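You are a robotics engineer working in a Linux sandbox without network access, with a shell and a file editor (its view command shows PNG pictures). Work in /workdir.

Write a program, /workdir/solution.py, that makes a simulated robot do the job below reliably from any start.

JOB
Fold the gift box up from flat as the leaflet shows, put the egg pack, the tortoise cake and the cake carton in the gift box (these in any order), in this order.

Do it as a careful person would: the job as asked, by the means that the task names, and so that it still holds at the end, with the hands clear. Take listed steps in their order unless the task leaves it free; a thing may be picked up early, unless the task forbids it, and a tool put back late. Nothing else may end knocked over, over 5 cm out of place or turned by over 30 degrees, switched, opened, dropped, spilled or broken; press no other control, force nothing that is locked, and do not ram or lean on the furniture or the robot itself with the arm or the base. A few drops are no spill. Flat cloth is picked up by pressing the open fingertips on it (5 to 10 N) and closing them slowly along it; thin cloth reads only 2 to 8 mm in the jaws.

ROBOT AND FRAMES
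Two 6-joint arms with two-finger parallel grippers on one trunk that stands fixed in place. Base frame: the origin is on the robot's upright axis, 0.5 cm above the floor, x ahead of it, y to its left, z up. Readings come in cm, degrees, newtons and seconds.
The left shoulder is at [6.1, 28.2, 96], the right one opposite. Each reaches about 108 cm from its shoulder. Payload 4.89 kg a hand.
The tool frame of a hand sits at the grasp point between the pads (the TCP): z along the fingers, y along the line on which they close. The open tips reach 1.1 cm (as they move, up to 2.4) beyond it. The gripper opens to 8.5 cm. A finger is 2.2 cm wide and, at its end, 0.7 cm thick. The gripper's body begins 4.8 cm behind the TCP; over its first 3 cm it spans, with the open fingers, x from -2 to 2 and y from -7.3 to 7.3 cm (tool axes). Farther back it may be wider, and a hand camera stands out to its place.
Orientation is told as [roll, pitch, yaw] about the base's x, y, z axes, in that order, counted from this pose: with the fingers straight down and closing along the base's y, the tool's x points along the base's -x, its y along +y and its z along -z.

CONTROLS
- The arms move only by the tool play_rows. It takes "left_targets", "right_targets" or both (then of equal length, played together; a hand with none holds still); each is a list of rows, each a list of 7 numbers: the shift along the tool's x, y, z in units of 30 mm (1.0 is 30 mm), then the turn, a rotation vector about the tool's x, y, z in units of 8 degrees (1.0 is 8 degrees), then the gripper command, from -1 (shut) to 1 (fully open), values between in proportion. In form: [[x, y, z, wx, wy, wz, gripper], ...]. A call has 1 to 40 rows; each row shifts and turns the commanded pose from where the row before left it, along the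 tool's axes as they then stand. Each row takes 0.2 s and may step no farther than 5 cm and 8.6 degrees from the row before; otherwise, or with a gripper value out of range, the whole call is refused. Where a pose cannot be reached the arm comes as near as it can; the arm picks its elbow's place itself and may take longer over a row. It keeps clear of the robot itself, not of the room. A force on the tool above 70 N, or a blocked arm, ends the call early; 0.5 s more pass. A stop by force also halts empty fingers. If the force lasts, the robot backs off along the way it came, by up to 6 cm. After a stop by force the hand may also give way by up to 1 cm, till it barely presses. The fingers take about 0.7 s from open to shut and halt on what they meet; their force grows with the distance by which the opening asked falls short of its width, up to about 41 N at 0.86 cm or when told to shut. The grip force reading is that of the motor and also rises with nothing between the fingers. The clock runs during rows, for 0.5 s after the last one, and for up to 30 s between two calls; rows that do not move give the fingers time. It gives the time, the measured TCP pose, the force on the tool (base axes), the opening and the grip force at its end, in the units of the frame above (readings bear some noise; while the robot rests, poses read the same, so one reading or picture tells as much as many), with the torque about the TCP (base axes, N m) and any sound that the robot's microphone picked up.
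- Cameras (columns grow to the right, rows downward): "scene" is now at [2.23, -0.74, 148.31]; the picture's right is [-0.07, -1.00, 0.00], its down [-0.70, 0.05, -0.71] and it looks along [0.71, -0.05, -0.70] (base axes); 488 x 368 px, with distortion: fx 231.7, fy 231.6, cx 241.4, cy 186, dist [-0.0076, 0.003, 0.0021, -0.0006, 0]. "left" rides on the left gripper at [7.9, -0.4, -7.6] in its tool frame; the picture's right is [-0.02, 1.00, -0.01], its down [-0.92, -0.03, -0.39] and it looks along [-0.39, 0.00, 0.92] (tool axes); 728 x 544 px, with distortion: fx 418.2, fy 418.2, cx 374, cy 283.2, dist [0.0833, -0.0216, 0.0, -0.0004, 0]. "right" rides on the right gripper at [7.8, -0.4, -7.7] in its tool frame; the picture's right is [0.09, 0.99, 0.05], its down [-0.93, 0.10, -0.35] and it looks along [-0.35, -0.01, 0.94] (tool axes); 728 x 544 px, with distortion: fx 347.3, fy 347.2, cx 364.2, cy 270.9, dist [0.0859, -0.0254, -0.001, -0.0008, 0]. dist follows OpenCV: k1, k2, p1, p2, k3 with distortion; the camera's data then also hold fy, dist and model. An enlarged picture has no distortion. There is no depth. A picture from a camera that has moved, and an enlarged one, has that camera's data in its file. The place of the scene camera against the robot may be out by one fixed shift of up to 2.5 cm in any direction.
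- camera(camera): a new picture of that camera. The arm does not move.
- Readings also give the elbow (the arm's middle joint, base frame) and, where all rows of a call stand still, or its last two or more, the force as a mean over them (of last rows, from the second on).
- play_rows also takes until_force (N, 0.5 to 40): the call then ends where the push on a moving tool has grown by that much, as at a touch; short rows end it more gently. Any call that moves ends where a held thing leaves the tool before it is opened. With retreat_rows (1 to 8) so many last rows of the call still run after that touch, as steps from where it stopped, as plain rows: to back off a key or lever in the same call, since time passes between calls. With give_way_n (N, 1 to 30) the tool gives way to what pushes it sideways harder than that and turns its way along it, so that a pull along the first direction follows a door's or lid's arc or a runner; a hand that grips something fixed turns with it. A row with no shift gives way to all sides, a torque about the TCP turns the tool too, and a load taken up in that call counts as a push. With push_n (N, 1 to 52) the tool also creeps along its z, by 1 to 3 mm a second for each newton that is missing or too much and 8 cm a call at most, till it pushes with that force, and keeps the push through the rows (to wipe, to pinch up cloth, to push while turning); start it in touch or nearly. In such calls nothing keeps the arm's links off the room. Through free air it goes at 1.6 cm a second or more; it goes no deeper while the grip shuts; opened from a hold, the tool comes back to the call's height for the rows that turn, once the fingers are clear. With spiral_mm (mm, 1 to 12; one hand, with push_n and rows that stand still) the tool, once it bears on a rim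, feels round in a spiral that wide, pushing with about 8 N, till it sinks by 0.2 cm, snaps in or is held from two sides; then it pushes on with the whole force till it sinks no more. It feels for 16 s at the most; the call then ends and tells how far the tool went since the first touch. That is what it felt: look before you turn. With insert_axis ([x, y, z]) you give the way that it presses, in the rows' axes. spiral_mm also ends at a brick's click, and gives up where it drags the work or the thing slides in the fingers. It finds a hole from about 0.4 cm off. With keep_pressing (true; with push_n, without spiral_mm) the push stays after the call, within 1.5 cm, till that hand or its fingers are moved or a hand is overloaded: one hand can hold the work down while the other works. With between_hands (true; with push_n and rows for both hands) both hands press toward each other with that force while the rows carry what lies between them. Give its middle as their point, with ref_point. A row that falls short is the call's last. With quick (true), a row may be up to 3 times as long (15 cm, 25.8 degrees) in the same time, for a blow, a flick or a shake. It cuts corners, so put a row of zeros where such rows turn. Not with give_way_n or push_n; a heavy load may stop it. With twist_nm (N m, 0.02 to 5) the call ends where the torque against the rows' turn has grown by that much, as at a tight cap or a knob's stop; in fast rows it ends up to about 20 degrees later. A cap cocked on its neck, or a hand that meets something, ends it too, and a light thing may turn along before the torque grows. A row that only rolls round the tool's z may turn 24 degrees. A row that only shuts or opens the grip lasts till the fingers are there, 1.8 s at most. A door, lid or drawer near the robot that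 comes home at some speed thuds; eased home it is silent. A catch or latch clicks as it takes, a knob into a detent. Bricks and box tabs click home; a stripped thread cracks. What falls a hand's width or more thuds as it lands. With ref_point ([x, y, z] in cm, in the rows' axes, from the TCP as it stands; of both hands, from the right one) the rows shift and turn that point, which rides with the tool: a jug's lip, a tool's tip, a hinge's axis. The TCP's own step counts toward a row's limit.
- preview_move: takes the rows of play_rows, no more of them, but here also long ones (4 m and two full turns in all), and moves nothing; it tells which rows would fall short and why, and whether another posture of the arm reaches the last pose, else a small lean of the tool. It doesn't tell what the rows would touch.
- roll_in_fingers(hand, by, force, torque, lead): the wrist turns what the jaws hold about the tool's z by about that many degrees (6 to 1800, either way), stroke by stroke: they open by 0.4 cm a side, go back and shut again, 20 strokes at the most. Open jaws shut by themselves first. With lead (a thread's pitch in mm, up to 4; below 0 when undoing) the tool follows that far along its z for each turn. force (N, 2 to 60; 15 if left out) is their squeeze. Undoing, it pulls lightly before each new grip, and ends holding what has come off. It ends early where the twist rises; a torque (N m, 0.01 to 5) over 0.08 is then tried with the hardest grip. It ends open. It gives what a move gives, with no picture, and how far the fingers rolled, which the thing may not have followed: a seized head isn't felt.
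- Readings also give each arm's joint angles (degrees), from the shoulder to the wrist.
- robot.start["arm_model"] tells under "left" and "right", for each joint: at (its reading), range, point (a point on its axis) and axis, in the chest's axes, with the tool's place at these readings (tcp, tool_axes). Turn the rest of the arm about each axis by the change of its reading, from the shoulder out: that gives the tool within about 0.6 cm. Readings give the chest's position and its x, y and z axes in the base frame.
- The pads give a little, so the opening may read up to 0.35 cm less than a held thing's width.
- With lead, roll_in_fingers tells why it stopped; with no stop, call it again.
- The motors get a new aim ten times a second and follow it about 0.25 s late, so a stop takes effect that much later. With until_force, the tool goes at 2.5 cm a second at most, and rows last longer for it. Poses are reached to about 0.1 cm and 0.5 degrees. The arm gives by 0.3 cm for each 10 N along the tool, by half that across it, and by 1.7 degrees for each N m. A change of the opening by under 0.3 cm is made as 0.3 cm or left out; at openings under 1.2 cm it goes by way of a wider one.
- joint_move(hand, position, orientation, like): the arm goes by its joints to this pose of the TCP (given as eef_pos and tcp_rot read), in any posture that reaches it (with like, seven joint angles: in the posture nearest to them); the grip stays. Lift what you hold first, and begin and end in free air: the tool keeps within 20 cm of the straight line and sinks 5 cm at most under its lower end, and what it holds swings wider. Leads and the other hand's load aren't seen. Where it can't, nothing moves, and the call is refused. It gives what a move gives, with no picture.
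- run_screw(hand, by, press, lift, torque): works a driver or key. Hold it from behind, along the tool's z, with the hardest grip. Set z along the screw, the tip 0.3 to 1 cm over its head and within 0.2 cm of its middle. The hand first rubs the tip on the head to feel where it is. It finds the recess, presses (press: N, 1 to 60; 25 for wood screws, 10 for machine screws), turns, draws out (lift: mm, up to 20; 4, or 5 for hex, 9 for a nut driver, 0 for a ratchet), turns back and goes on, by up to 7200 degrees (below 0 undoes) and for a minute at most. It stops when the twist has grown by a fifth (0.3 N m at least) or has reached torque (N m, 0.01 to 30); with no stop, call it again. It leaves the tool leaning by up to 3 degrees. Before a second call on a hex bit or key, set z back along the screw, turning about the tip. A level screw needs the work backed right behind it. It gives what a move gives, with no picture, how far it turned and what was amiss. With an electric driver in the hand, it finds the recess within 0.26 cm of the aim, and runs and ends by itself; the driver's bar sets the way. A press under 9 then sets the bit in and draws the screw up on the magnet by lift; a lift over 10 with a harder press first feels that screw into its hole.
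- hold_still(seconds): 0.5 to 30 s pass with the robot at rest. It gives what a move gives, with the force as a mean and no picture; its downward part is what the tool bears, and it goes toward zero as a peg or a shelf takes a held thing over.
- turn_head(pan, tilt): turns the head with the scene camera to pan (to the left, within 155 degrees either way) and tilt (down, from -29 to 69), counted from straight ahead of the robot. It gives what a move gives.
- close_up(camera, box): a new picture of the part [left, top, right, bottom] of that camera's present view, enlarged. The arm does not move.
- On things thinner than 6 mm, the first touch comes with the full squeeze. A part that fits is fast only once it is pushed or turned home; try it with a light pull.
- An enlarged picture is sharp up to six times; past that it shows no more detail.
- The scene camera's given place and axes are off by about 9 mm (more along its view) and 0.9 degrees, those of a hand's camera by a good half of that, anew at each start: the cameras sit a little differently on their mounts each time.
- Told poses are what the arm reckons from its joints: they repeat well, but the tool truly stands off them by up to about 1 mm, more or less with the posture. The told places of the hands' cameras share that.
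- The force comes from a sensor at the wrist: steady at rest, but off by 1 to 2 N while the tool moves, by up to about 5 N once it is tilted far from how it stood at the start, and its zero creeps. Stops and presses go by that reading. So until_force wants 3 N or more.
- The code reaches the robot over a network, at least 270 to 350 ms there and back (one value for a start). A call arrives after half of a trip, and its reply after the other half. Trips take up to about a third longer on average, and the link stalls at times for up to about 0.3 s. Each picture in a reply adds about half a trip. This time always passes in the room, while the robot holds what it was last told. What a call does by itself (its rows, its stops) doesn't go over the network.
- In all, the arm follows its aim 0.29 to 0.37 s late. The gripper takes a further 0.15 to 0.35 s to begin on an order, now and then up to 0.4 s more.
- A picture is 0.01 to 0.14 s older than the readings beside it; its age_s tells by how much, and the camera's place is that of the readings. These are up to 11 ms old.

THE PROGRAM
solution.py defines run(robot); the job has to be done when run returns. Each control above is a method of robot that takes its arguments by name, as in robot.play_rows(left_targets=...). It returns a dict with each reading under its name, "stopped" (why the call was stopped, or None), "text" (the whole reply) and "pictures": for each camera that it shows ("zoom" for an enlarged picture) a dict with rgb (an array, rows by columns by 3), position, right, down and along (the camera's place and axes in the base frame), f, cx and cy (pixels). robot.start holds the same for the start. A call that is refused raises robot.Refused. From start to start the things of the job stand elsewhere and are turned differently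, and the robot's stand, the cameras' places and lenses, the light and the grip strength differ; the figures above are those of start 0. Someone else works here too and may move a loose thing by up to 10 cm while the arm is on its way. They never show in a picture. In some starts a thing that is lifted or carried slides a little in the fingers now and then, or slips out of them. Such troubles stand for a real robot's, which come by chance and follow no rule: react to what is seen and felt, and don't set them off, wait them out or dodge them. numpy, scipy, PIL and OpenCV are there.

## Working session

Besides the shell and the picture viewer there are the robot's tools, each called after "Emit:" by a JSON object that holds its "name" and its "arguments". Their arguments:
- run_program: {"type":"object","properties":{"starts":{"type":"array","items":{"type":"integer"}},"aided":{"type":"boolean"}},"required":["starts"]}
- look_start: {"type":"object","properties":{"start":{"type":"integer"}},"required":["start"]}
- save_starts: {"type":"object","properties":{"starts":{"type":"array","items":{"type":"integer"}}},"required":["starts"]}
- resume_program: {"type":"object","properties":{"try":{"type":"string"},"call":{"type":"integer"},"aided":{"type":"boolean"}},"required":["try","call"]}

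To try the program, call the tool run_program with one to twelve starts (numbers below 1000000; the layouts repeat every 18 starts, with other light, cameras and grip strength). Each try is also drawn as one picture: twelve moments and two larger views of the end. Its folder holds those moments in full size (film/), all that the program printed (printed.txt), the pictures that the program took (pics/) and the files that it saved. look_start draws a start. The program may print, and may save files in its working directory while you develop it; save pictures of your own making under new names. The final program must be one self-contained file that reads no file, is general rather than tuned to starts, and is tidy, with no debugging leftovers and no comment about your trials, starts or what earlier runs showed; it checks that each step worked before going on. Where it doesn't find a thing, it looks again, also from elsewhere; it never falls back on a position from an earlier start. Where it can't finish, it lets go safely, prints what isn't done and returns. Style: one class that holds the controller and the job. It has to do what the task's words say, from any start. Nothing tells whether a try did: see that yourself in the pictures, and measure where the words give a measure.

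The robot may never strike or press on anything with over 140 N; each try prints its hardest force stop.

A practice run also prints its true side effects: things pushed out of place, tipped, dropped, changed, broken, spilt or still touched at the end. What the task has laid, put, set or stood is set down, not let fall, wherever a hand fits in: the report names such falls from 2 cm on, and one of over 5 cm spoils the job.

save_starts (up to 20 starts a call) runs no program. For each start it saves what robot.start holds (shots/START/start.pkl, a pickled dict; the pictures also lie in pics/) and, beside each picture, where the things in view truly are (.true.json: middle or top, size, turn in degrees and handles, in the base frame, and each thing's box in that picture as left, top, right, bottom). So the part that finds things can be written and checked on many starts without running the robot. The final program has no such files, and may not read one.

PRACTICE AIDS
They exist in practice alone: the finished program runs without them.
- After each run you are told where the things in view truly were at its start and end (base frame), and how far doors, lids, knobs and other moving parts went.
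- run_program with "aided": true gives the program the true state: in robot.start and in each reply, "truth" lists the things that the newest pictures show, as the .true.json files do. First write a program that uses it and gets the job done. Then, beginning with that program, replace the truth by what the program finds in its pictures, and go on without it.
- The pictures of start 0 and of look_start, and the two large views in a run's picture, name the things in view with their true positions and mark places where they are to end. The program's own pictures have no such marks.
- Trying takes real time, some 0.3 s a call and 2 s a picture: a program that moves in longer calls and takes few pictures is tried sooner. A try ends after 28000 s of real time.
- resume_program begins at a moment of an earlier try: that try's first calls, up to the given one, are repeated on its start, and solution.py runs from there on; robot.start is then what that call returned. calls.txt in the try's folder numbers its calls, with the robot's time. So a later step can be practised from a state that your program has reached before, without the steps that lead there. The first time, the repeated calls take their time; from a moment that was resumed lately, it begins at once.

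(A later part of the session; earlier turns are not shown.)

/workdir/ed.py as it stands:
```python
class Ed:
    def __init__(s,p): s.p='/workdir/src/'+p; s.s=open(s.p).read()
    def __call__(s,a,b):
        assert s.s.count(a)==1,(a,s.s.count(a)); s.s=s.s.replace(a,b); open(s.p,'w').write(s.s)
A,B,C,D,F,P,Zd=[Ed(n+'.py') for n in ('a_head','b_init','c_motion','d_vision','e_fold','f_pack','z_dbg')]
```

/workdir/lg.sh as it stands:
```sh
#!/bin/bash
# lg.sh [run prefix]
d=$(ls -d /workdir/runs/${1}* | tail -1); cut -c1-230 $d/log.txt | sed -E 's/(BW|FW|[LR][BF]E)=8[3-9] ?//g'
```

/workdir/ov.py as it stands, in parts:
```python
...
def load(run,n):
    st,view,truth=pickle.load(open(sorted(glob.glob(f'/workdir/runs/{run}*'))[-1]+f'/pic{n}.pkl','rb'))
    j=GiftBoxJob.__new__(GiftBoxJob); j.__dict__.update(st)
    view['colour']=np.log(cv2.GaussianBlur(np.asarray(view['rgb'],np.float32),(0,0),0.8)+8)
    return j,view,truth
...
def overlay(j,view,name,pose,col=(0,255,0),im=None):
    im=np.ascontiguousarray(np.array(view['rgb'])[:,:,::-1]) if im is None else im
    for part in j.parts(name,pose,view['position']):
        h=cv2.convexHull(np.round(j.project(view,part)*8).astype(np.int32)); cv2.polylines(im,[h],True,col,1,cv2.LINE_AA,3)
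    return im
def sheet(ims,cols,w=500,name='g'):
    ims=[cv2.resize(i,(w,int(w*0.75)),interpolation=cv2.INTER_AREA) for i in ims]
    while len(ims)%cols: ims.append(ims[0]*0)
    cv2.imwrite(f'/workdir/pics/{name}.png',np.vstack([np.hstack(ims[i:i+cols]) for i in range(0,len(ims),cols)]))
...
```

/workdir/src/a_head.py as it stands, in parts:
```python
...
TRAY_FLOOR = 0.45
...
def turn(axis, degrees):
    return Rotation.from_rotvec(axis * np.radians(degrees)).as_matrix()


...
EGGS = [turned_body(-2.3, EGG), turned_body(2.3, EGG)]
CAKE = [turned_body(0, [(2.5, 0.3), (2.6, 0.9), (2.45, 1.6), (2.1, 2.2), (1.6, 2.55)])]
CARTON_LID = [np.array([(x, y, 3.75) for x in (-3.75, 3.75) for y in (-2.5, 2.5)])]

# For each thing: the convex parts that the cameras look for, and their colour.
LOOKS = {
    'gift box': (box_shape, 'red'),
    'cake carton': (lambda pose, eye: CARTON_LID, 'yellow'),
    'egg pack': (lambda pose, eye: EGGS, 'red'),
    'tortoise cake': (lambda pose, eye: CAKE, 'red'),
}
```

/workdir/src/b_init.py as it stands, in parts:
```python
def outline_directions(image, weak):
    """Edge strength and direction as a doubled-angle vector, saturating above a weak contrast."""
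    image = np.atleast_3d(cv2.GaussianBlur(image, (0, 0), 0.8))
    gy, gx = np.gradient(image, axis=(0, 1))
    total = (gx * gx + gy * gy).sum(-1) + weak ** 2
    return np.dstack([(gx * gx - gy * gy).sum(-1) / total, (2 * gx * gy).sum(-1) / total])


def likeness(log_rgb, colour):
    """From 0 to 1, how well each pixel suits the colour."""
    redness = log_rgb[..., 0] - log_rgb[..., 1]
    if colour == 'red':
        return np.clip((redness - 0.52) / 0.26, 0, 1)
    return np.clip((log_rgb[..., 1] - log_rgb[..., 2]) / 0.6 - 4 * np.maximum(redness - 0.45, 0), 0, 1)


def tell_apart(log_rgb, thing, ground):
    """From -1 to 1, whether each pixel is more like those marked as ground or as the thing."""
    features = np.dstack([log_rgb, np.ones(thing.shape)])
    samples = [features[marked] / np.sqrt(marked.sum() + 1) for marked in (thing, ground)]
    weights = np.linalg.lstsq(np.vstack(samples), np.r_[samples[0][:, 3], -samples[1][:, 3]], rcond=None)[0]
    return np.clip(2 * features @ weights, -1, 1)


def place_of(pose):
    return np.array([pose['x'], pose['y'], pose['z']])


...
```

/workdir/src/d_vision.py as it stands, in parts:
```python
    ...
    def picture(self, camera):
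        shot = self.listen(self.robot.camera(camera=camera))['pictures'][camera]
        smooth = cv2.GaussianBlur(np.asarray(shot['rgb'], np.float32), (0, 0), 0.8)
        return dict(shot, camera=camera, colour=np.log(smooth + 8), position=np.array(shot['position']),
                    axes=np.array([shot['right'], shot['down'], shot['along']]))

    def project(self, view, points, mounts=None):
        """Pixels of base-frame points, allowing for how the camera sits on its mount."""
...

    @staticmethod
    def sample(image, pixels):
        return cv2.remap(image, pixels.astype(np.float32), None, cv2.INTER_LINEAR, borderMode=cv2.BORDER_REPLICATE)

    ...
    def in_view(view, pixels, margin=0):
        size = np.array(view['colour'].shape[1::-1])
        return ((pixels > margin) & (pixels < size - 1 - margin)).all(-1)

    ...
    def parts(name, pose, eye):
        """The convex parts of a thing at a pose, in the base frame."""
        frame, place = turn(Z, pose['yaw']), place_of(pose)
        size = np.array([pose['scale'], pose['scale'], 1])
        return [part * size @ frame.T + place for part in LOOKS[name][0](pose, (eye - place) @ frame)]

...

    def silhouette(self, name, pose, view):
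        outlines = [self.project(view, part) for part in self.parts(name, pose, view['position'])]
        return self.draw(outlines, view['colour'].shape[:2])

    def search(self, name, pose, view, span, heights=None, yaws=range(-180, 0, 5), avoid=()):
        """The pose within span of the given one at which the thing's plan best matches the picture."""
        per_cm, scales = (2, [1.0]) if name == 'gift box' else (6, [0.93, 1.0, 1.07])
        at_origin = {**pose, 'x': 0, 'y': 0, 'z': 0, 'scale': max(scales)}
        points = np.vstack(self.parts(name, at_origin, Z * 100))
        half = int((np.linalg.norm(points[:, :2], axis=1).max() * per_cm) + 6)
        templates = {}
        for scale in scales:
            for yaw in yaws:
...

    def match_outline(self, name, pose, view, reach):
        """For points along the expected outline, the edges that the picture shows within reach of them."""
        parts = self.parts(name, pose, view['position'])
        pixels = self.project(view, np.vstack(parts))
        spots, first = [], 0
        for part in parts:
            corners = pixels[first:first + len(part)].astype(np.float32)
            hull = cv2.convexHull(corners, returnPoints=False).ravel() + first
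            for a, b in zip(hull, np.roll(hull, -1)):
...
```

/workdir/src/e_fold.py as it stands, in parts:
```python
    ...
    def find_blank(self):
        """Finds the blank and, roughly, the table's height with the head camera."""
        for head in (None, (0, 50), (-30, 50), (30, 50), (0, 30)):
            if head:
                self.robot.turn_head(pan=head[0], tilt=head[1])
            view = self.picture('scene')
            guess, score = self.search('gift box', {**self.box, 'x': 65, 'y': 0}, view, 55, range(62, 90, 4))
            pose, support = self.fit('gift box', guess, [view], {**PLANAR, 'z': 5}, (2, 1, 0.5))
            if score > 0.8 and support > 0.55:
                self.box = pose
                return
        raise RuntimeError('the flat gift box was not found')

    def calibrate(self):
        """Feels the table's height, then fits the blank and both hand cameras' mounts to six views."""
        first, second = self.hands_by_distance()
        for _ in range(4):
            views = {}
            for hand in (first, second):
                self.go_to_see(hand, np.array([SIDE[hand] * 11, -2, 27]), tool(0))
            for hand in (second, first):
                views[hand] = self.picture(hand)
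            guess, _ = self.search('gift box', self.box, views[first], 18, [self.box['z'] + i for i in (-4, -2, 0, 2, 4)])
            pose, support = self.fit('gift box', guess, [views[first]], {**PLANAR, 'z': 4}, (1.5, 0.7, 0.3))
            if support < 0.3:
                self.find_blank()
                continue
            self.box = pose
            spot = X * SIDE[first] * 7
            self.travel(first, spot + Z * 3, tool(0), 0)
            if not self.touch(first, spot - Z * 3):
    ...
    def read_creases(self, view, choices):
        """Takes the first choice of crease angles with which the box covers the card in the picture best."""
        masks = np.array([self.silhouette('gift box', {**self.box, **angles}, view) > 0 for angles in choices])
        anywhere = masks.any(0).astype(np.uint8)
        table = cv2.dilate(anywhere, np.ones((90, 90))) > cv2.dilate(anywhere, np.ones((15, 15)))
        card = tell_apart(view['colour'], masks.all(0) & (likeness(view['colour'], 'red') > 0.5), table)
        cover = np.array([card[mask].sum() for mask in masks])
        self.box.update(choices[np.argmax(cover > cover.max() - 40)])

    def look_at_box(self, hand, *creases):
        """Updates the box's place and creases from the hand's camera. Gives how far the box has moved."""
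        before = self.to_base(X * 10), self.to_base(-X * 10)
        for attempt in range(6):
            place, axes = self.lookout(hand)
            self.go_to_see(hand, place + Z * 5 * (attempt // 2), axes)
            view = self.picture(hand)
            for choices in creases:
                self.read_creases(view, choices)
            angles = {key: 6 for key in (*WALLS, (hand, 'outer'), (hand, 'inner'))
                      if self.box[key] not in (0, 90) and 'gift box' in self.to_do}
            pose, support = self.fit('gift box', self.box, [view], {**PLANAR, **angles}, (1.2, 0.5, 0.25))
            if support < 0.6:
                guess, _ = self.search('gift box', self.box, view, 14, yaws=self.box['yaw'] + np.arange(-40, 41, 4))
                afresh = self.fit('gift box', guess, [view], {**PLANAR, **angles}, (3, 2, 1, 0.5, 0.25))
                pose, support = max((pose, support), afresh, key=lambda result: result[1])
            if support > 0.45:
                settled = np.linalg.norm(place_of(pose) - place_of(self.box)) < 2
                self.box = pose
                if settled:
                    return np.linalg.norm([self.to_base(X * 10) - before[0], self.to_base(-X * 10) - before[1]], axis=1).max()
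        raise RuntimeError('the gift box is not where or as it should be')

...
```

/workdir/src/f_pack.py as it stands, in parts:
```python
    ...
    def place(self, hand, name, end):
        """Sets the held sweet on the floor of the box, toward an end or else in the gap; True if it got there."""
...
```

```bash
cd /workdir && ./lg.sh 034_start14 | awk '$1>=176' | cut -c1-170 | head -60; echo =====; ./lg.sh 034_start2 | awk '$1>=200' | grep -vE 'search' | cut -c1-150 | head -70
```

```text
176  402 roll_end@157 left -> None | LBE=90 LFE=90 LIW=90 LOW=90 LWT=89 RBE=90 RFE=90 RIW=90 ROW=90 RWT=90
181  413      search cake carton 0.99
181  413      fit cake carton left err=(4.15,10.62,0.10) yaw-8.1 q=0.42 scale=0.99
181  413      search egg pack 1.48
181  413      fit egg pack left err=(0.07,-0.24,0.10) yaw+0.3 q=1.00 scale=1.02
181  413      search tortoise cake 1.70
181  413      fit tortoise cake left err=(0.09,0.14,0.10) yaw+45.7 q=0.88 scale=1.09
183  420      search cake carton 0.96
183  420      fit cake carton left err=(-4.30,19.75,0.10) yaw+82.7 q=0.52 scale=0.91
183  420      search egg pack 1.65
183  420      fit egg pack left err=(0.08,0.00,0.10) yaw+0.1 q=0.97 scale=1.03
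183  420      search tortoise cake 0.87
183  420      fit tortoise cake left err=(3.38,10.60,0.10) yaw+46.1 q=0.93 scale=0.93
185  427      search cake carton 1.00
185  427      fit cake carton left err=(5.71,10.95,0.10) yaw-7.5 q=0.51 scale=1.07
185  427      search egg pack 1.34
185  427      fit egg pack left err=(1.02,-0.93,0.10) yaw-3.4 q=0.35 scale=1.07
185  427      search tortoise cake 1.66
185  427      fit tortoise cake left err=(0.04,0.07,0.10) yaw+46.7 q=0.96 scale=1.09
187  434      search cake carton 1.13
187  434      fit cake carton left err=(5.30,-1.62,0.10) yaw-7.8 q=0.52 scale=0.99
187  434      search egg pack 1.18
187  434      fit egg pack left err=(-0.01,-0.95,0.10) yaw-3.2 q=0.53 scale=0.95
187  434      search tortoise cake 1.59
187  434      fit tortoise cake left err=(0.06,0.14,0.10) yaw+41.2 q=1.00 scale=1.07
190  442      search cake carton 0.90
190  442      fit cake carton left err=(-7.09,16.68,0.10) yaw-8.2 q=0.56 scale=0.93
190  442      search egg pack 1.43
190  442      fit egg pack left err=(-0.22,-0.14,0.10) yaw+0.4 q=0.93 scale=1.01
190  442      search tortoise cake 1.58
190  442      fit tortoise cake left err=(0.17,0.11,0.10) yaw+46.0 q=1.00 scale=1.08
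192  451      search cake carton 0.50
192  451      fit cake carton left err=(32.04,8.60,0.10) yaw-12.2 q=0.49 scale=1.11
192  451      search egg pack 0.75
192  451      fit egg pack left err=(33.51,-11.43,0.10) yaw-27.2 q=0.18 scale=1.12
192  451      search tortoise cake 0.80
192  451      fit tortoise cake left err=(42.43,-2.13,0.10) yaw+44.5 q=0.44 scale=1.02
194  456      search cake carton 0.64
194  456      fit cake carton right err=(51.02,27.47,0.10) yaw+18.1 q=0.56 scale=0.94
194  456      search egg pack 0.79
194  456      fit egg pack right err=(49.90,-10.70,0.10) yaw+43.4 q=0.06 scale=0.94
194  456      search tortoise cake 0.55
194  456      fit tortoise cake right err=(57.85,12.93,0.10) yaw+46.1 q=0.50 scale=0.96
196  462      search cake carton 0.69
196  462      fit cake carton right err=(51.05,39.30,0.10) yaw+21.7 q=0.34 scale=0.92
196  462      search egg pack 0.56
196  462      fit egg pack right err=(52.16,-1.12,0.10) yaw+0.7 q=0.04 scale=0.99
196  462      search tortoise cake 0.51
196  462      fit tortoise cake right err=(49.13,7.33,0.10) yaw+41.0 q=0.02 scale=1.00
198  469      search cake carton 0.68
198  469      fit cake carton right err=(36.86,30.45,0.10) yaw+18.1 q=0.41 scale=0.91
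198  469      search egg pack 0.58
198  469      fit egg pack right err=(47.53,-10.65,0.10) yaw+21.7 q=0.26 scale=0.98
198  469      search tortoise cake 0.57
198  469      fit tortoise cake right err=(61.66,6.77,0.10) yaw+41.2 q=0.60 scale=0.92
200  476      search cake carton 0.64
200  476      fit cake carton right err=(50.93,16.51,0.10) yaw+18.4 q=0.38 scale=0.93
200  476      search egg pack 0.86
200  476      fit egg pack right err=(49.17,-12.09,0.10) yaw+35.4 q=0.20 scale=0.98
200  476      search tortoise cake 0.47
=====
200  500      fit cake carton left err=(-0.35,0.08,0.03) yaw-0.8 q=0.57 scale=1.05
202  505      fit cake carton left err=(0.09,-0.02,0.03) yaw-0.3 q=1.00 scale=1.08
202  505      fit egg pack left err=(-0.34,-1.20,0.03) yaw-2.6 q=0.39 scale=1.12
202  505      fit tortoise cake left err=(0.08,-0.00,0.03) yaw-1.5 q=1.00 scale=1.04
204  514      fit cake carton left err=(-0.15,0.04,0.03) yaw-1.0 q=0.58 scale=1.05
206  519      fit cake carton left err=(0.08,-0.03,0.03) yaw-0.3 q=1.00 scale=1.08
206  519      fit egg pack left err=(-0.32,-1.05,0.03) yaw-3.5 q=0.41 scale=1.11
206  519      fit tortoise cake left err=(0.07,-0.01,0.03) yaw+4.4 q=1.00 scale=1.05
210  534      grip (6.87, 0.1) ask 5.82 5.81 0.1 tips (-35.64,5.56,1.72)
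211  536      grip (5.81, 0.1) ask 4.92 5.17 8.8 tips (-35.63,5.56,1.73)
211  536 pick@185 left cake carton -> True | egg(-29.3,21.1,0.4)y174t0 tor(-33.0,13.0,0.4)y62t0 cak(-35.6,5.6,0.6)y169t0
214  542      fit gift box right err=(0.22,0.06,-0.02) yaw-0.2 q=0.59 
214  542      fit gift box right err=(0.22,0.04,-0.02) yaw-0.1 q=0.62 
215  546 !! left hand out of reach, approached as far as the arm can row 11 (row 11: joint 3 at its end (1 is at the shoulder); short by 0.8 cm and 0.
217  552      grip (5.17, 9.2) ask 6.32 6.32 0.1 tips (3.55,0.06,1.40)
218  553 !! left hand out of reach, approached as far as the arm can row 3 (row 3: joint 3 at its end (1 is at the shoulder); short by 1.9 cm and 0.0 
218  553 place@211 left cake carton -> True | egg(-29.4,21.1,0.4)y174t0 tor(-33.0,13.0,0.4)y62t0 cak(3.5,0.1,0.2)y90t0
219  554 !! left hand out of reach, approached as far as the arm can row 1 (row 1: joint 3 at its end (1 is at the shoulder); short by 1.0 cm and 0.0 
224  567 push_to_end@218 left cake carton -> None | egg(-29.4,21.1,0.4)y174t0 tor(-33.0,13.0,0.4)y62t0 cak(6.2,0.1,0.2)y90t0
226  570      fit cake carton left err=(-0.14,-0.17,0.23) yaw+0.4 q=0.80 scale=1.05
228  574      fit egg pack left err=(-0.07,-1.29,0.03) yaw+0.2 q=0.25 scale=1.04
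228  574      fit tortoise cake left err=(0.09,0.04,0.03) yaw-0.2 q=1.00 scale=1.04
230  580      fit egg pack left err=(-0.03,-0.16,0.03) yaw-1.3 q=0.83 scale=1.07
230  580      fit tortoise cake left err=(0.03,0.08,0.03) yaw+3.9 q=1.00 scale=1.02
232  588      fit egg pack left err=(-0.20,-0.01,0.03) yaw-0.2 q=0.94 scale=1.05
236  596      grip (6.63, 0.1) ask 5.72 5.71 0.1 tips (-29.53,21.19,1.54)
237  598      grip (5.71, 0.1) ask 4.82 5.07 8.9 tips (-29.54,21.17,1.51)
237  598 pick@226 left egg pack -> True | egg(-29.4,21.2,0.4)y174t0 tor(-33.0,13.0,0.4)y62t0 cak(6.2,0.1,0.2)y90t0
240  604      fit gift box right err=(0.16,0.11,-0.02) yaw-0.6 q=0.57 
240  604      fit gift box right err=(0.17,0.08,-0.02) yaw-0.3 q=0.57 
243  613      grip (5.07, 8.2) ask 6.22 6.29 0.0 tips (-3.55,0.03,1.18)
244  615 place@237 left egg pack -> True | egg(-3.5,0.2,0.2)y90t0 tor(-33.3,12.7,0.4)y63t0 cak(6.0,0.1,0.2)y91t0
249  628 push_to_end@244 left egg pack -> None | egg(-6.2,0.2,0.2)y91t0 tor(-33.3,12.7,0.4)y63t0 cak(6.0,0.1,0.2)y91t0
251  631      fit egg pack left err=(0.02,-0.15,0.23) yaw-0.8 q=0.87 scale=1.06
253  635      fit tortoise cake left err=(0.00,0.04,0.03) yaw-6.1 q=0.80 scale=1.02
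258  646      grip (6.63, 0.1) ask 5.71 5.71 0.1 tips (-33.23,12.73,0.73)
259  648      grip (5.71, 0.1) ask 4.71 4.79 2.3 tips (-33.26,12.73,0.79)
259  648 pick@251 left tortoise cake -> True | egg(-6.2,0.2,0.2)y91t0 tor(-33.3,12.8,0.4)y63t0 cak(6.0,0.1,0.2)y91t0
262  653      fit gift box right err=(0.20,0.14,-0.02) yaw-0.6 q=0.57 
262  653      fit gift box right err=(0.20,0.09,-0.02) yaw-0.3 q=0.61 
265  662      grip (4.83, 3.2) ask 6.21 6.19 0.1 tips (-0.06,0.06,0.36)
266  664 place@259 left tortoise cake -> True | egg(-6.1,0.4,0.2)y90t0 tor(-0.3,0.2,0.2)y62t0 cak(5.9,0.3,0.2)y90t0
268  666      fit tortoise cake left err=(-0.03,0.04,0.23) yaw-1.9 q=0.67 scale=1.00
270  668      fit tortoise cake left err=(0.00,0.04,0.23) yaw+4.7 q=0.63 scale=1.00
272  673      fit tortoise cake left err=(12.25,6.13,0.23) yaw+0.1 q=0.51 scale=1.06
274  678      fit tortoise cake left err=(-18.69,10.62,0.23) yaw-1.0 q=0.55 scale=1.06
276  682      fit tortoise cake left err=(-18.43,23.40,0.23) yaw+4.4 q=0.25 scale=1.05
278  687      fit tortoise cake left err=(8.55,7.22,0.23) yaw-4.9 q=0.25 scale=1.03
280  692      fit tortoise cake left err=(-18.05,-1.68,0.23) yaw+4.6 q=0.40 scale=1.08
282  697      fit tortoise cake left err=(-46.82,10.36,0.23) yaw+3.7 q=0.50 scale=0.89
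284  702      fit tortoise cake left err=(0.17,-0.03,0.23) yaw-1.5 q=1.00 scale=1.01
286  707      fit tortoise cake left err=(0.04,0.06,0.23) yaw-1.3 q=0.62 scale=1.01
288  712      fit tortoise cake left err=(12.50,6.31,0.23) yaw-2.4 q=0.49 scale=1.04
290  717      fit tortoise cake left err=(-18.54,10.01,0.23) yaw-5.5 q=0.27 scale=0.96
292  721      fit tortoise cake left err=(-18.40,23.40,0.23) yaw+3.5 q=0.22 scale=1.05
294  726      fit tortoise cake left err=(8.58,7.18,0.23) yaw-5.9 q=0.15 scale=1.01
296  730      fit tortoise cake left err=(-18.49,-1.79,0.23) yaw+3.5 q=0.38 scale=1.12
298  735      fit tortoise cake left err=(-46.94,10.41,0.23) yaw-1.0 q=0.64 scale=0.89
300  741      fit tortoise cake left err=(0.16,-0.04,0.23) yaw-0.9 q=1.00 scale=1.01
302  746      fit tortoise cake left err=(0.05,0.05,0.23) yaw-1.9 q=0.68 scale=1.01
304  750      fit tortoise cake left err=(12.51,6.40,0.23) yaw-1.2 q=0.60 scale=1.04
306  755      fit tortoise cake left err=(-18.72,10.53,0.23) yaw+4.5 q=0.38 scale=1.09
308  760      fit tortoise cake left err=(-18.32,23.09,0.23) yaw-6.0 q=0.17 scale=0.95
310  764      fit tortoise cake left err=(8.56,7.20,0.23) yaw-5.7 q=0.17 scale=1.02
312  769      fit tortoise cake left err=(-18.33,-1.80,0.23) yaw+4.7 q=0.40 scale=1.06
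314  774      fit tortoise cake left err=(-46.96,10.46,0.23) yaw+3.6 q=0.57 scale=0.88
316  780      fit tortoise cake left err=(0.15,0.01,0.23) yaw-1.4 q=0.98 scale=1.01
319  785      fit tortoise cake left err=(0.00,0.05,0.23) yaw-1.6 q=0.66 scale=1.01
321  790      fit tortoise cake left err=(12.44,6.28,0.23) yaw-1.1 q=0.63 scale=1.03
323  795      fit tortoise cake left err=(-18.45,10.49,0.23) yaw-1.5 q=0.31 scale=1.07
```

View /workdir/runs/034_start14/film.png

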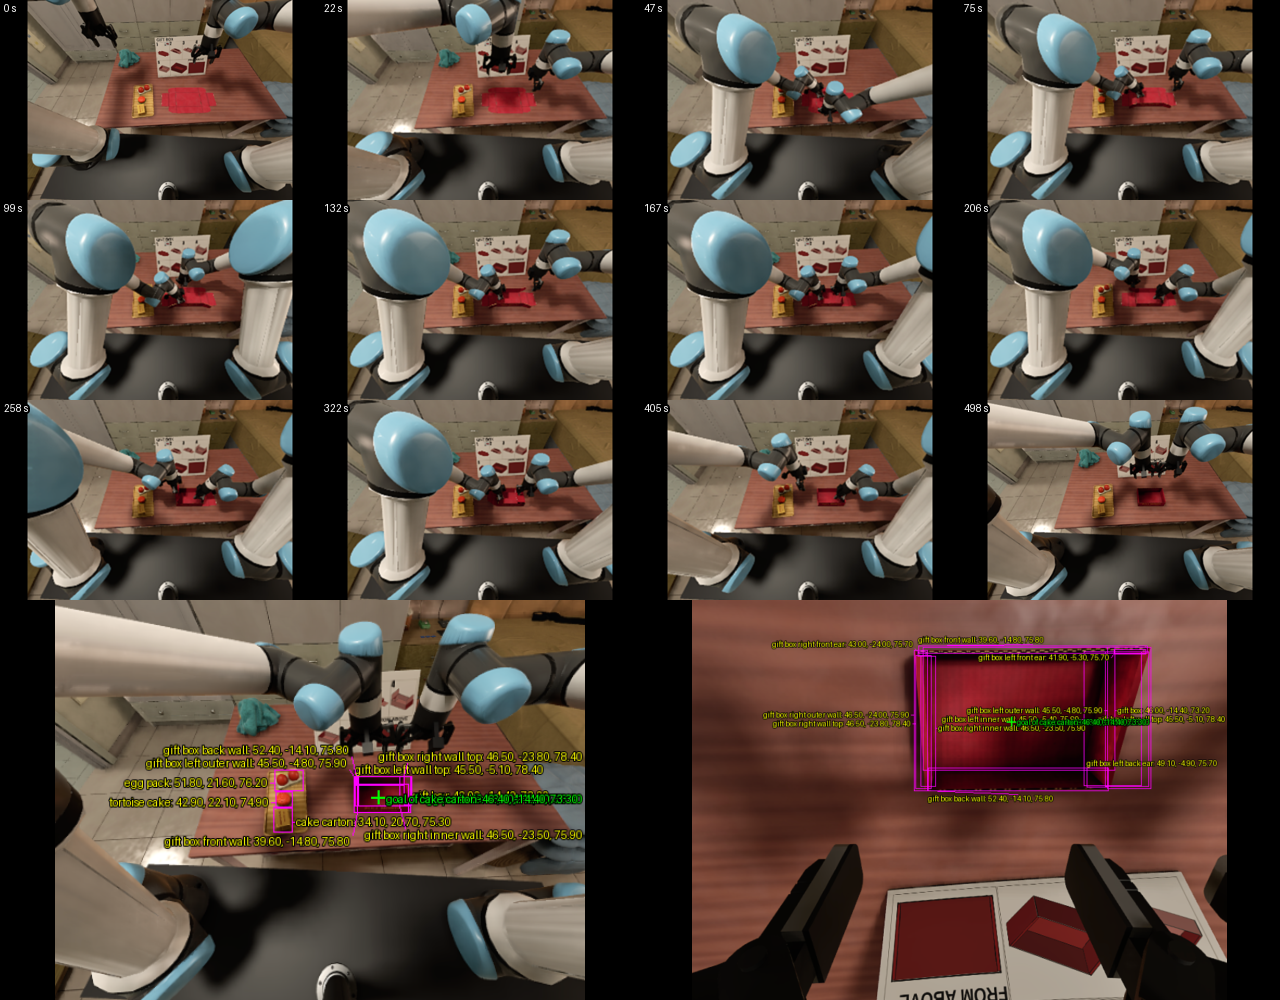

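```bash
cd /workdir && cat > v1.py <<'E'
from ov import *
def truepose(j,t,name,scale=1.0):
    t=t[name]; return dict(x=t['centre'][0],y=t['centre'][1],z=t['foot_top_z'][0],yaw=t['yaw'],scale=scale)
if __name__=='__main__':
    ims=[]
    for a in sys.argv[1:]:
        run,n,name=a.split(':'); name={'c':'cake carton','e':'egg pack','t':'tortoise cake'}[name]
        j,v,t=load(run,n); im=overlay(j,v,name,truepose(j,t,name)); ims.append(im); print(t[name].get('size'))
    sheet(ims,3,w=520)
E
python3 v1.py 034_start14:181:c 034_start14:187:c 034_start14:185:c 034_start2:200:c 034_start2:202:c 034_start2:268:t
```

```text
[6.9, 4.6, 3.5]
[6.9, 4.6, 3.5]
[6.9, 4.6, 3.5]
[8.0, 5.3, 3.9]
[8.0, 5.3, 3.9]
[5.7, 5.7, 2.4]
```

View /workdir/pics/g.png

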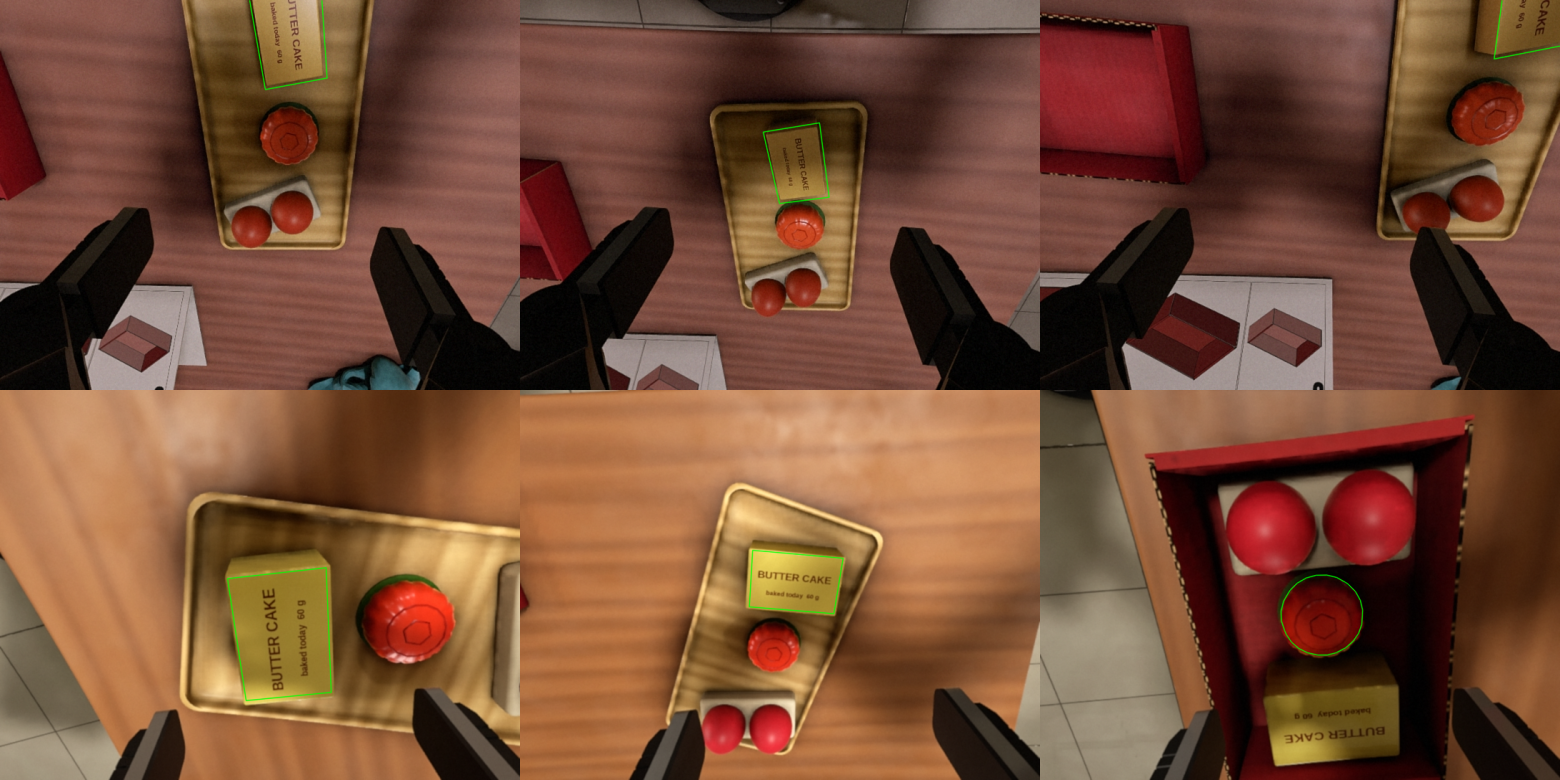

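```bash
cd /workdir && cat > v2.py <<'E'
from v1 import *
import os,re
ims=[]
for d in sorted(glob.glob('runs/03[24]_start*'))+sorted(glob.glob('runs/*start17'))[-1:]:
    best=None
    for f in glob.glob(d+'/pic*.pkl'):
        n=int(re.findall(r'pic(\d+)',f)[0])
        try: j,v,t=load(d[5:],n)
        except Exception as e: continue
        if 'cake carton' not in t or v['camera']=='scene': continue
        p=truepose(j,t,'cake carton'); s=t['cake carton']['size']
        u=np.linspace(-.6,.6,240); w=np.linspace(.6,-.6,160)
        g=np.dstack([*np.meshgrid(u*s[0],w*s[1]),np.full((160,240),s[2])])@turn(Z,p['yaw']).T+place_of(p)
        px=j.project(v,g)
        if not j.in_view(v,px).all(): continue
        dist=np.linalg.norm(v['position']-place_of(p))
        if best is None or dist<best[0]: best=dist,j.sample(np.array(v['rgb']),px),s
    if best: ims.append(cv2.putText(np.ascontiguousarray(best[1][:,:,::-1]),d[-7:]+str(best[2]),(2,12),0,0.4,(255,255,255)))
while len(ims)%5: ims.append(ims[0]*0)
cv2.imwrite('pics/g.png',np.vstack([np.hstack(ims[i:i+5]) for i in range(0,len(ims),5)]))
E
sed -i "s#sorted(glob.glob(f'/workdir/runs/{run}\*'))\[-1\]#(glob.glob(f'/workdir/runs/{run}') or sorted(glob.glob(f'/workdir/runs/{run}*')))[-1]#" ov.py; python3 v2.py; cat summ2.py | head -20
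```

```text
import json,glob,pickle,numpy as np,sys
def things(s):
    th={}
    for c in ['scene','left','right']:
        for t in json.load(open(f'shots/{s}/pics/000_{c}.true.json'))['things']:
            th[t['name']]=t
    return th
if __name__=='__main__':
  for s0 in range(18):
    for s in (s0,s0+18):
        th=things(s); b=th['gift box']
        d=lambda p:(round(np.hypot(p[0]-6,p[1]-42)),round(np.hypot(p[0]-6,p[1]+42)))
        print(s,b['centre'],b['size'][:2],b['yaw'],d(b['centre']),'|',*[f"{th[n]['centre'][:2]}{th[n]['size'][:2]}{th[n]['yaw']:.0f}{d(th[n]['centre'])}".replace(' ','') if n in th else None for n in ('cake carton','egg pack')])
```

View /workdir/pics/g.png

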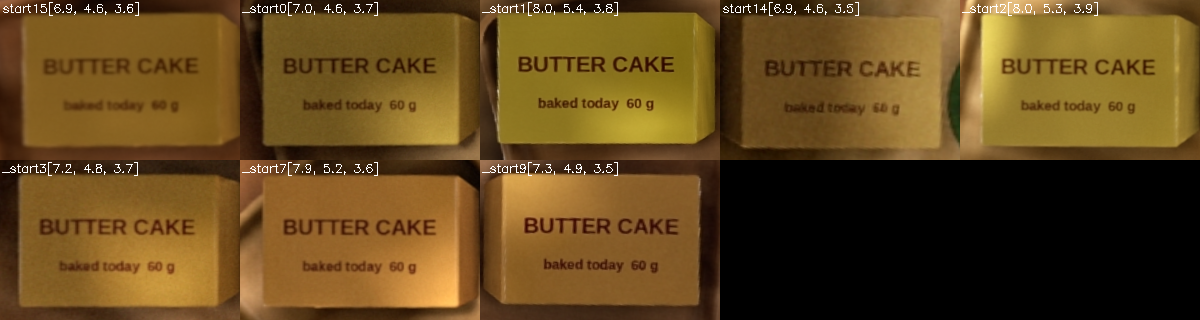

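```bash
cd /workdir && nproc && cat > ds.py <<'E'
from v1 import *
import re,os
def dataset(pattern='runs/03[2-9]_start*'):
    out=[]
    for d in sorted(glob.glob(pattern)):
        ns=sorted(int(re.findall(r'pic(\d+)',f)[0]) for f in glob.glob(d+'/pic*.pkl')); k=0
        for n in ns:
            st,view,truth=pickle.load(open(f'{d}/pic{n}.pkl','rb'))
            if view['camera']=='left' and 'gift box' not in st['to_do'] and 'cake carton' in truth:
                k+=1
                if k<=24: out.append((d[5:],n))
    return out
def visible(j,v,t,name):
    p=truepose(j,t,name); s=t[name]['size']
    c=np.array([(x*s[0]/2,y*s[1]/2,s[2]*0.8) for x in (-1,1) for y in (-1,1)])*(0.75 if name=='tortoise cake' else 1)@turn(Z,p['yaw']).T+place_of(p)
    return j.in_view(v,j.project(v,c)).mean()
if __name__=='__main__':
    ds=dataset(); pickle.dump(ds,open('dev/ds.pkl','wb')); print(len(ds))
E
python3 ds.py
cat > v3.py <<'E'
from ds import *
def ink(log_rgb):
    ground=cv2.morphologyEx(log_rgb,cv2.MORPH_CLOSE,np.ones((9,9)))
    dark=ground-log_rgb
    return np.clip((dark[...,1]-dark[...,0])/0.15,0,1)*likeness(ground,'yellow'), np.clip(dark[...,1]/0.4,0,1)*likeness(ground,'yellow')
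ims=[]
for run,n in (('034_start14',187),('034_start2',200),('032_start15',None),('034_start7',None)):
    if n is None: n=[b for a,b in pickle.load(open('dev/ds.pkl','rb')) if a==run][0]
    j,v,t=load(run,n); a,b=ink(v['colour'])
    ims+=[np.array(v['rgb'])[:,:,::-1],np.dstack([a*255]*3).astype('uint8'),np.dstack([b*255]*3).astype('uint8')]
sheet(ims,3,w=440)
E
python3 v3.py
```

```text
2
86
```

View /workdir/pics/g.png

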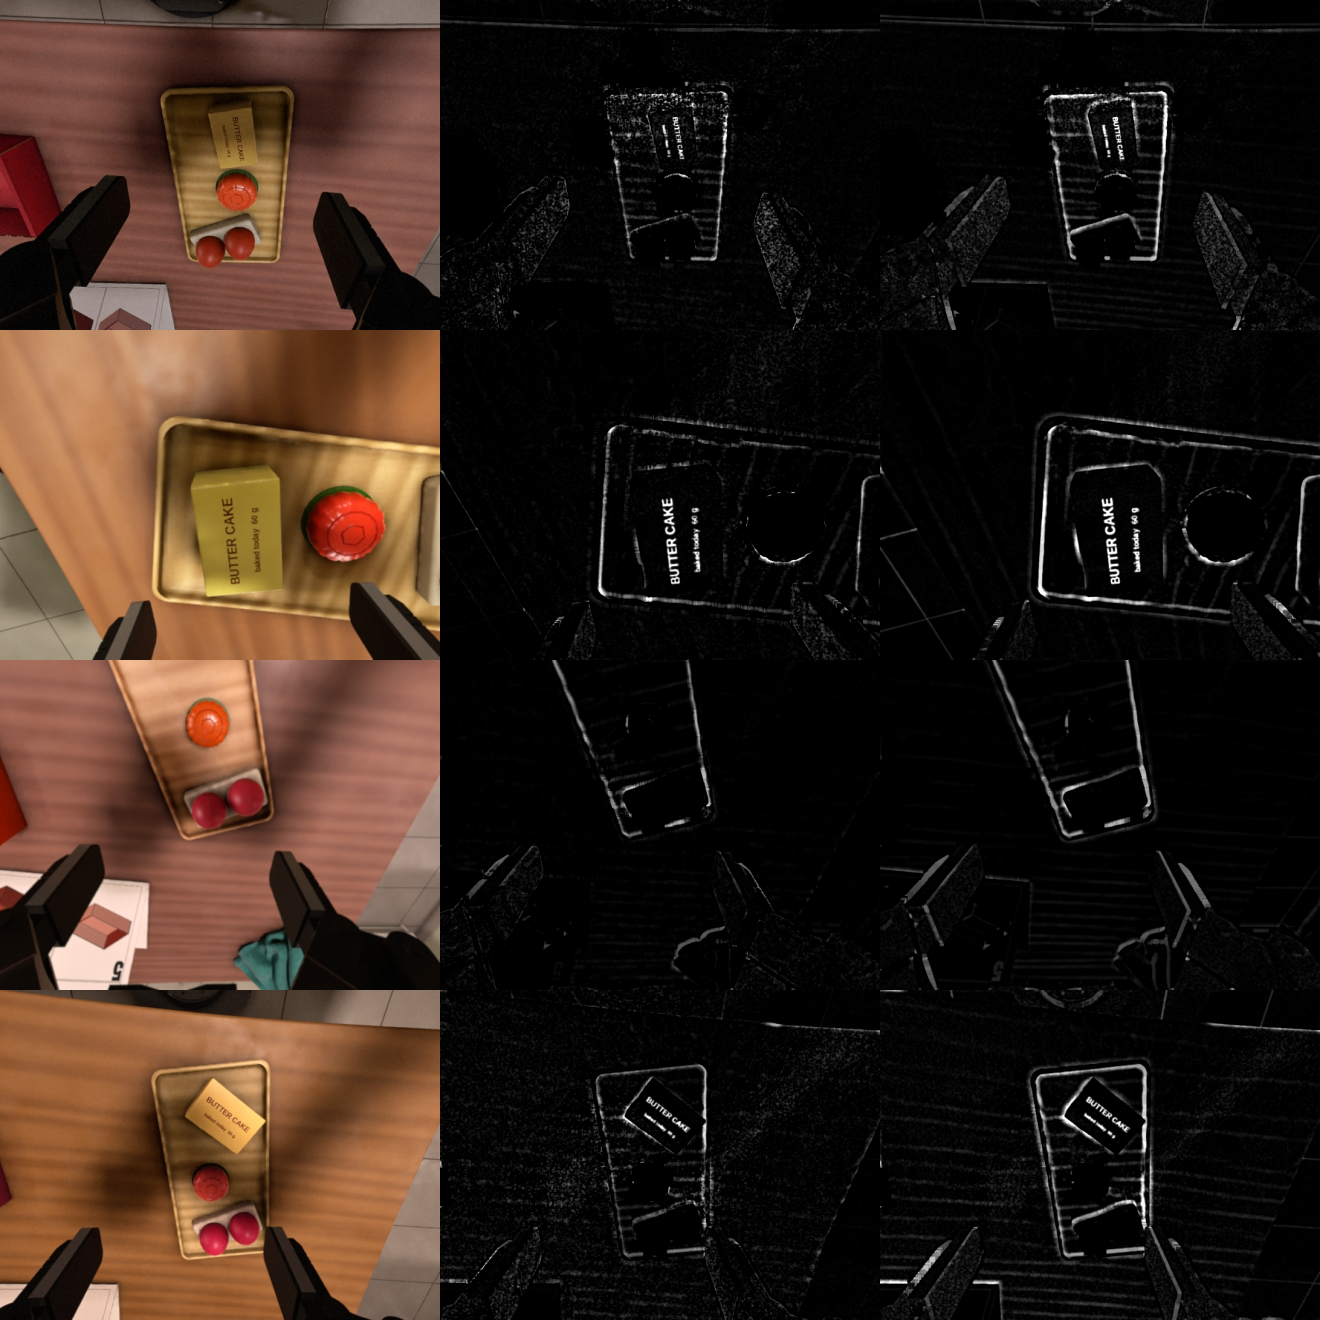

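```bash
cd /workdir && cp -r src src_034 && cat > e1.py <<'E'
from ed import *
A('''CARTON_LID = [np.array([(x, y, 3.75) for x in (-3.75, 3.75) for y in (-2.5, 2.5)])]

# For each thing: the convex parts that the cameras look for, and their colour.
LOOKS = {
    'gift box': (box_shape, 'red'),
    'cake carton': (lambda pose, eye: CARTON_LID, 'yellow'),
    'egg pack': (lambda pose, eye: EGGS, 'red'),
    'tortoise cake': (lambda pose, eye: CAKE, 'red'),
}
''','''LID_AND_PRINT = [np.array([(x, y, 3.7) for x in (-half, half) for y in rows])
                 for half, rows in ((3.5, (-2.2, 2.2)), (2.88, (0.2, 0.7)), (2.14, (-1.15, -0.9)))]

# The convex parts of each thing that the cameras look for.
SHAPES = {
    'gift box': box_shape,
    'cake carton': lambda pose, eye: LID_AND_PRINT,
    'egg pack': lambda pose, eye: EGGS,
    'tortoise cake': lambda pose, eye: CAKE,
}


def draw(outlines, size):
    mask = np.zeros(size, np.float32)
    for outline in outlines:
        corners = np.round(np.clip(outline, -4000, 4000) * 8).astype(np.int32)
        cv2.fillConvexPoly(mask, cv2.convexHull(corners), 1, shift=3)
    return mask
''')
s=A.s; i=s.index('def likeness'); k=s.index('def tell_apart')
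A(s[i:k],'''def redness(log_rgb):
    return np.clip((log_rgb[..., 0] - log_rgb[..., 1] - 0.52) / 0.26, 0, 1)


def red_matcher(plan, seen):
    """A function that scores each place in a plan view for a red thing with the given outlines."""
    features = np.dstack([outline_directions(plan, 0.06), redness(plan)]) * seen[..., None]

    def scores(outlines, size):
        mask = draw(outlines, size)
        edges, ring = outline_directions(mask, 0.3), cv2.dilate(mask, np.ones((9, 9))) - mask
        template = [edges / np.linalg.norm(edges, axis=-1).sum(), mask / mask.sum() - 0.7 * ring / ring.sum()]
        return cv2.matchTemplate(features, np.dstack(template), cv2.TM_CCORR)
    return scores


def print_matcher(plan, seen):
    """The same for lines of print on a plain yellow lid; the carton's outline hardly shows on the tray."""
    paper = cv2.morphologyEx(plan, cv2.MORPH_CLOSE, np.ones((7, 7)))
    ink = np.minimum((paper - plan)[..., 1], 0.4) * np.clip((paper[..., 1] - paper[..., 2]) / 0.6, 0, 1) ** 2
    ink = cv2.GaussianBlur(ink * seen, (0, 0), 1.6)

    def scores(outlines, size):
        lid, lines = draw(outlines[:1], size), cv2.GaussianBlur(draw(outlines[1:], size), (0, 0), 1.6)
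        on_lines = cv2.matchTemplate(ink, lines / np.linalg.norm(lines), cv2.TM_CCORR)
        return on_lines / np.sqrt(cv2.matchTemplate(ink ** 2 + np.float32(0.05) * ~seen, lid, cv2.TM_CCORR) + 1)
    return scores


''')
s=D.s; i=s.index('    @staticmethod\n    def draw'); k=s.index('    def silhouette')
D(s[i:k],'')
D('LOOKS[name][0](pose','SHAPES[name](pose')
D('return self.draw(outlines,','return draw(outlines,')
s=D.s; i=s.index('    def search'); k=s.index('    def match_outline')
D(s[i:k],'''    def search(self, name, pose, view, span, rises=(0,), turns=range(-90, 90, 5), scales=(1,), avoid=()):
        """The pose within span of the given one at which the thing's plan best matches the picture."""
        per_cm = {'gift box': 2, 'cake carton': 12}.get(name, 6)
        plans = {(yaw, scale): self.parts(name, {**pose, 'x': 0, 'y': 0, 'z': 0, 'yaw': yaw, 'scale': scale}, Z * 100)
                 for yaw in np.add(pose['yaw'], turns) for scale in scales}
        points = np.vstack([part for parts in plans.values() for part in parts])
        half = int(np.linalg.norm(points[:, :2], axis=1).max() * per_cm + 6)
        steps = np.arange(-span * per_cm - half, span * per_cm + half + 1) / per_cm
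        grid = np.dstack(np.meshgrid(pose['x'] + steps, pose['y'] + steps))
        places = grid[half:-half, half:-half]
        barred = sum(np.linalg.norm(places - place[:2], axis=-1) < radius for place, radius in avoid)
        best, found = -np.inf, pose
        for z in np.add(pose['z'], rises):
            pixels = self.project(view, np.dstack([grid, np.full(grid.shape[:2], z + points[:, 2].mean())]))
            matcher = print_matcher if name == 'cake carton' else red_matcher
            match = matcher(self.sample(view['colour'], pixels), self.in_view(view, pixels))
            for (yaw, scale), parts in plans.items():
                scores = match([part[:, :2] * per_cm + half for part in parts], (2 * half + 1,) * 2) - 3 * barred
                if scores.max() > best:
                    x, y = places.reshape(-1, 2)[scores.argmax()]
                    best, found = scores.max(), {**pose, 'x': x, 'y': y, 'z': z, 'yaw': yaw, 'scale': scale}
        return found, best

''')
F("self.search('gift box', {**self.box, 'x': 65, 'y': 0}, view, 55, range(62, 90, 4))","self.search('gift box', {**self.box, 'x': 65, 'y': 0, 'z': 0, 'yaw': -90}, view, 55, range(62, 90, 4))")
F("[self.box['z'] + i for i in (-4, -2, 0, 2, 4)])","range(-4, 5, 2))")
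F("yaws=self.box['yaw'] + np.arange(-40, 41, 4)","turns=range(-40, 41, 4)")
F("likeness(view['colour'], 'red')","redness(view['colour'])")
E
python3 e1.py
cat > t4.py <<'E'
from ds import *
import time
name='cake carton'; rows=[]
for run,n in pickle.load(open('dev/ds.pkl','rb')):
    j,v,t=load(run,n); tp=truepose(j,t,name); vis=visible(j,v,t,name)
    c=v['position']+v['axes'][2]*(v['position'][2]-tp['z'])/-v['axes'][2][2]
    pose=dict(x=c[0],y=c[1],z=j.box['z']+TRAY_FLOOR,yaw=0,scale=1); t0=time.time(); res=[]
    for avoid in ([],[(place_of(tp),4)]):
        g,s=j.search(name,pose,v,20,turns=range(0,360,8),avoid=avoid)
        g,s2=j.search(name,g,v,1,turns=range(-6,7),scales=np.arange(0.86,1.15,0.02)); res.append((g,s,s2))
    g,s,s2=res[0]; e=(place_of(g)-place_of(tp))@turn(Z,tp['yaw'])
    print(run[4:],n,f"vis{vis:.2f} {s:.2f} {s2:.2f} false {res[1][1]:.2f} {res[1][2]:.2f} e=({e[0]:.2f},{e[1]:.2f}) yaw{(g['yaw']-tp['yaw']+180)%360-180:+.0f} sc{g['scale']-t[name]['size'][0]/7.5:+.2f} {time.time()-t0:.1f}s")
E
timeout 560 python3 t4.py > dev/t4.txt; awk '{printf "%s%s", $0, (NR%2?" | ":"\n")}' dev/t4.txt | sed 's/start//g; s/false/f/g; s/ [0-9.]*s//g' | cut -c1-170
```

```text
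Traceback (most recent call last):
  File "/workdir/e1.py", line 30, in <module>
    s=A.s; i=s.index('def likeness'); k=s.index('def tell_apart')
             ~~~~~~~^^^^^^^^^^^^^^^^
ValueError: substring not found
Traceback (most recent call last):
  File "/workdir/t4.py", line 9, in <module>
    g,s=j.search(name,pose,v,20,turns=range(0,360,8),avoid=avoid)
        ~~~~~~~~^^^^^^^^^^^^^^^^^^^^^^^^^^^^^^^^^^^^^^^^^^^^^^^^^
TypeError: GiftBoxJob.search() got an unexpected keyword argument 'turns'
```

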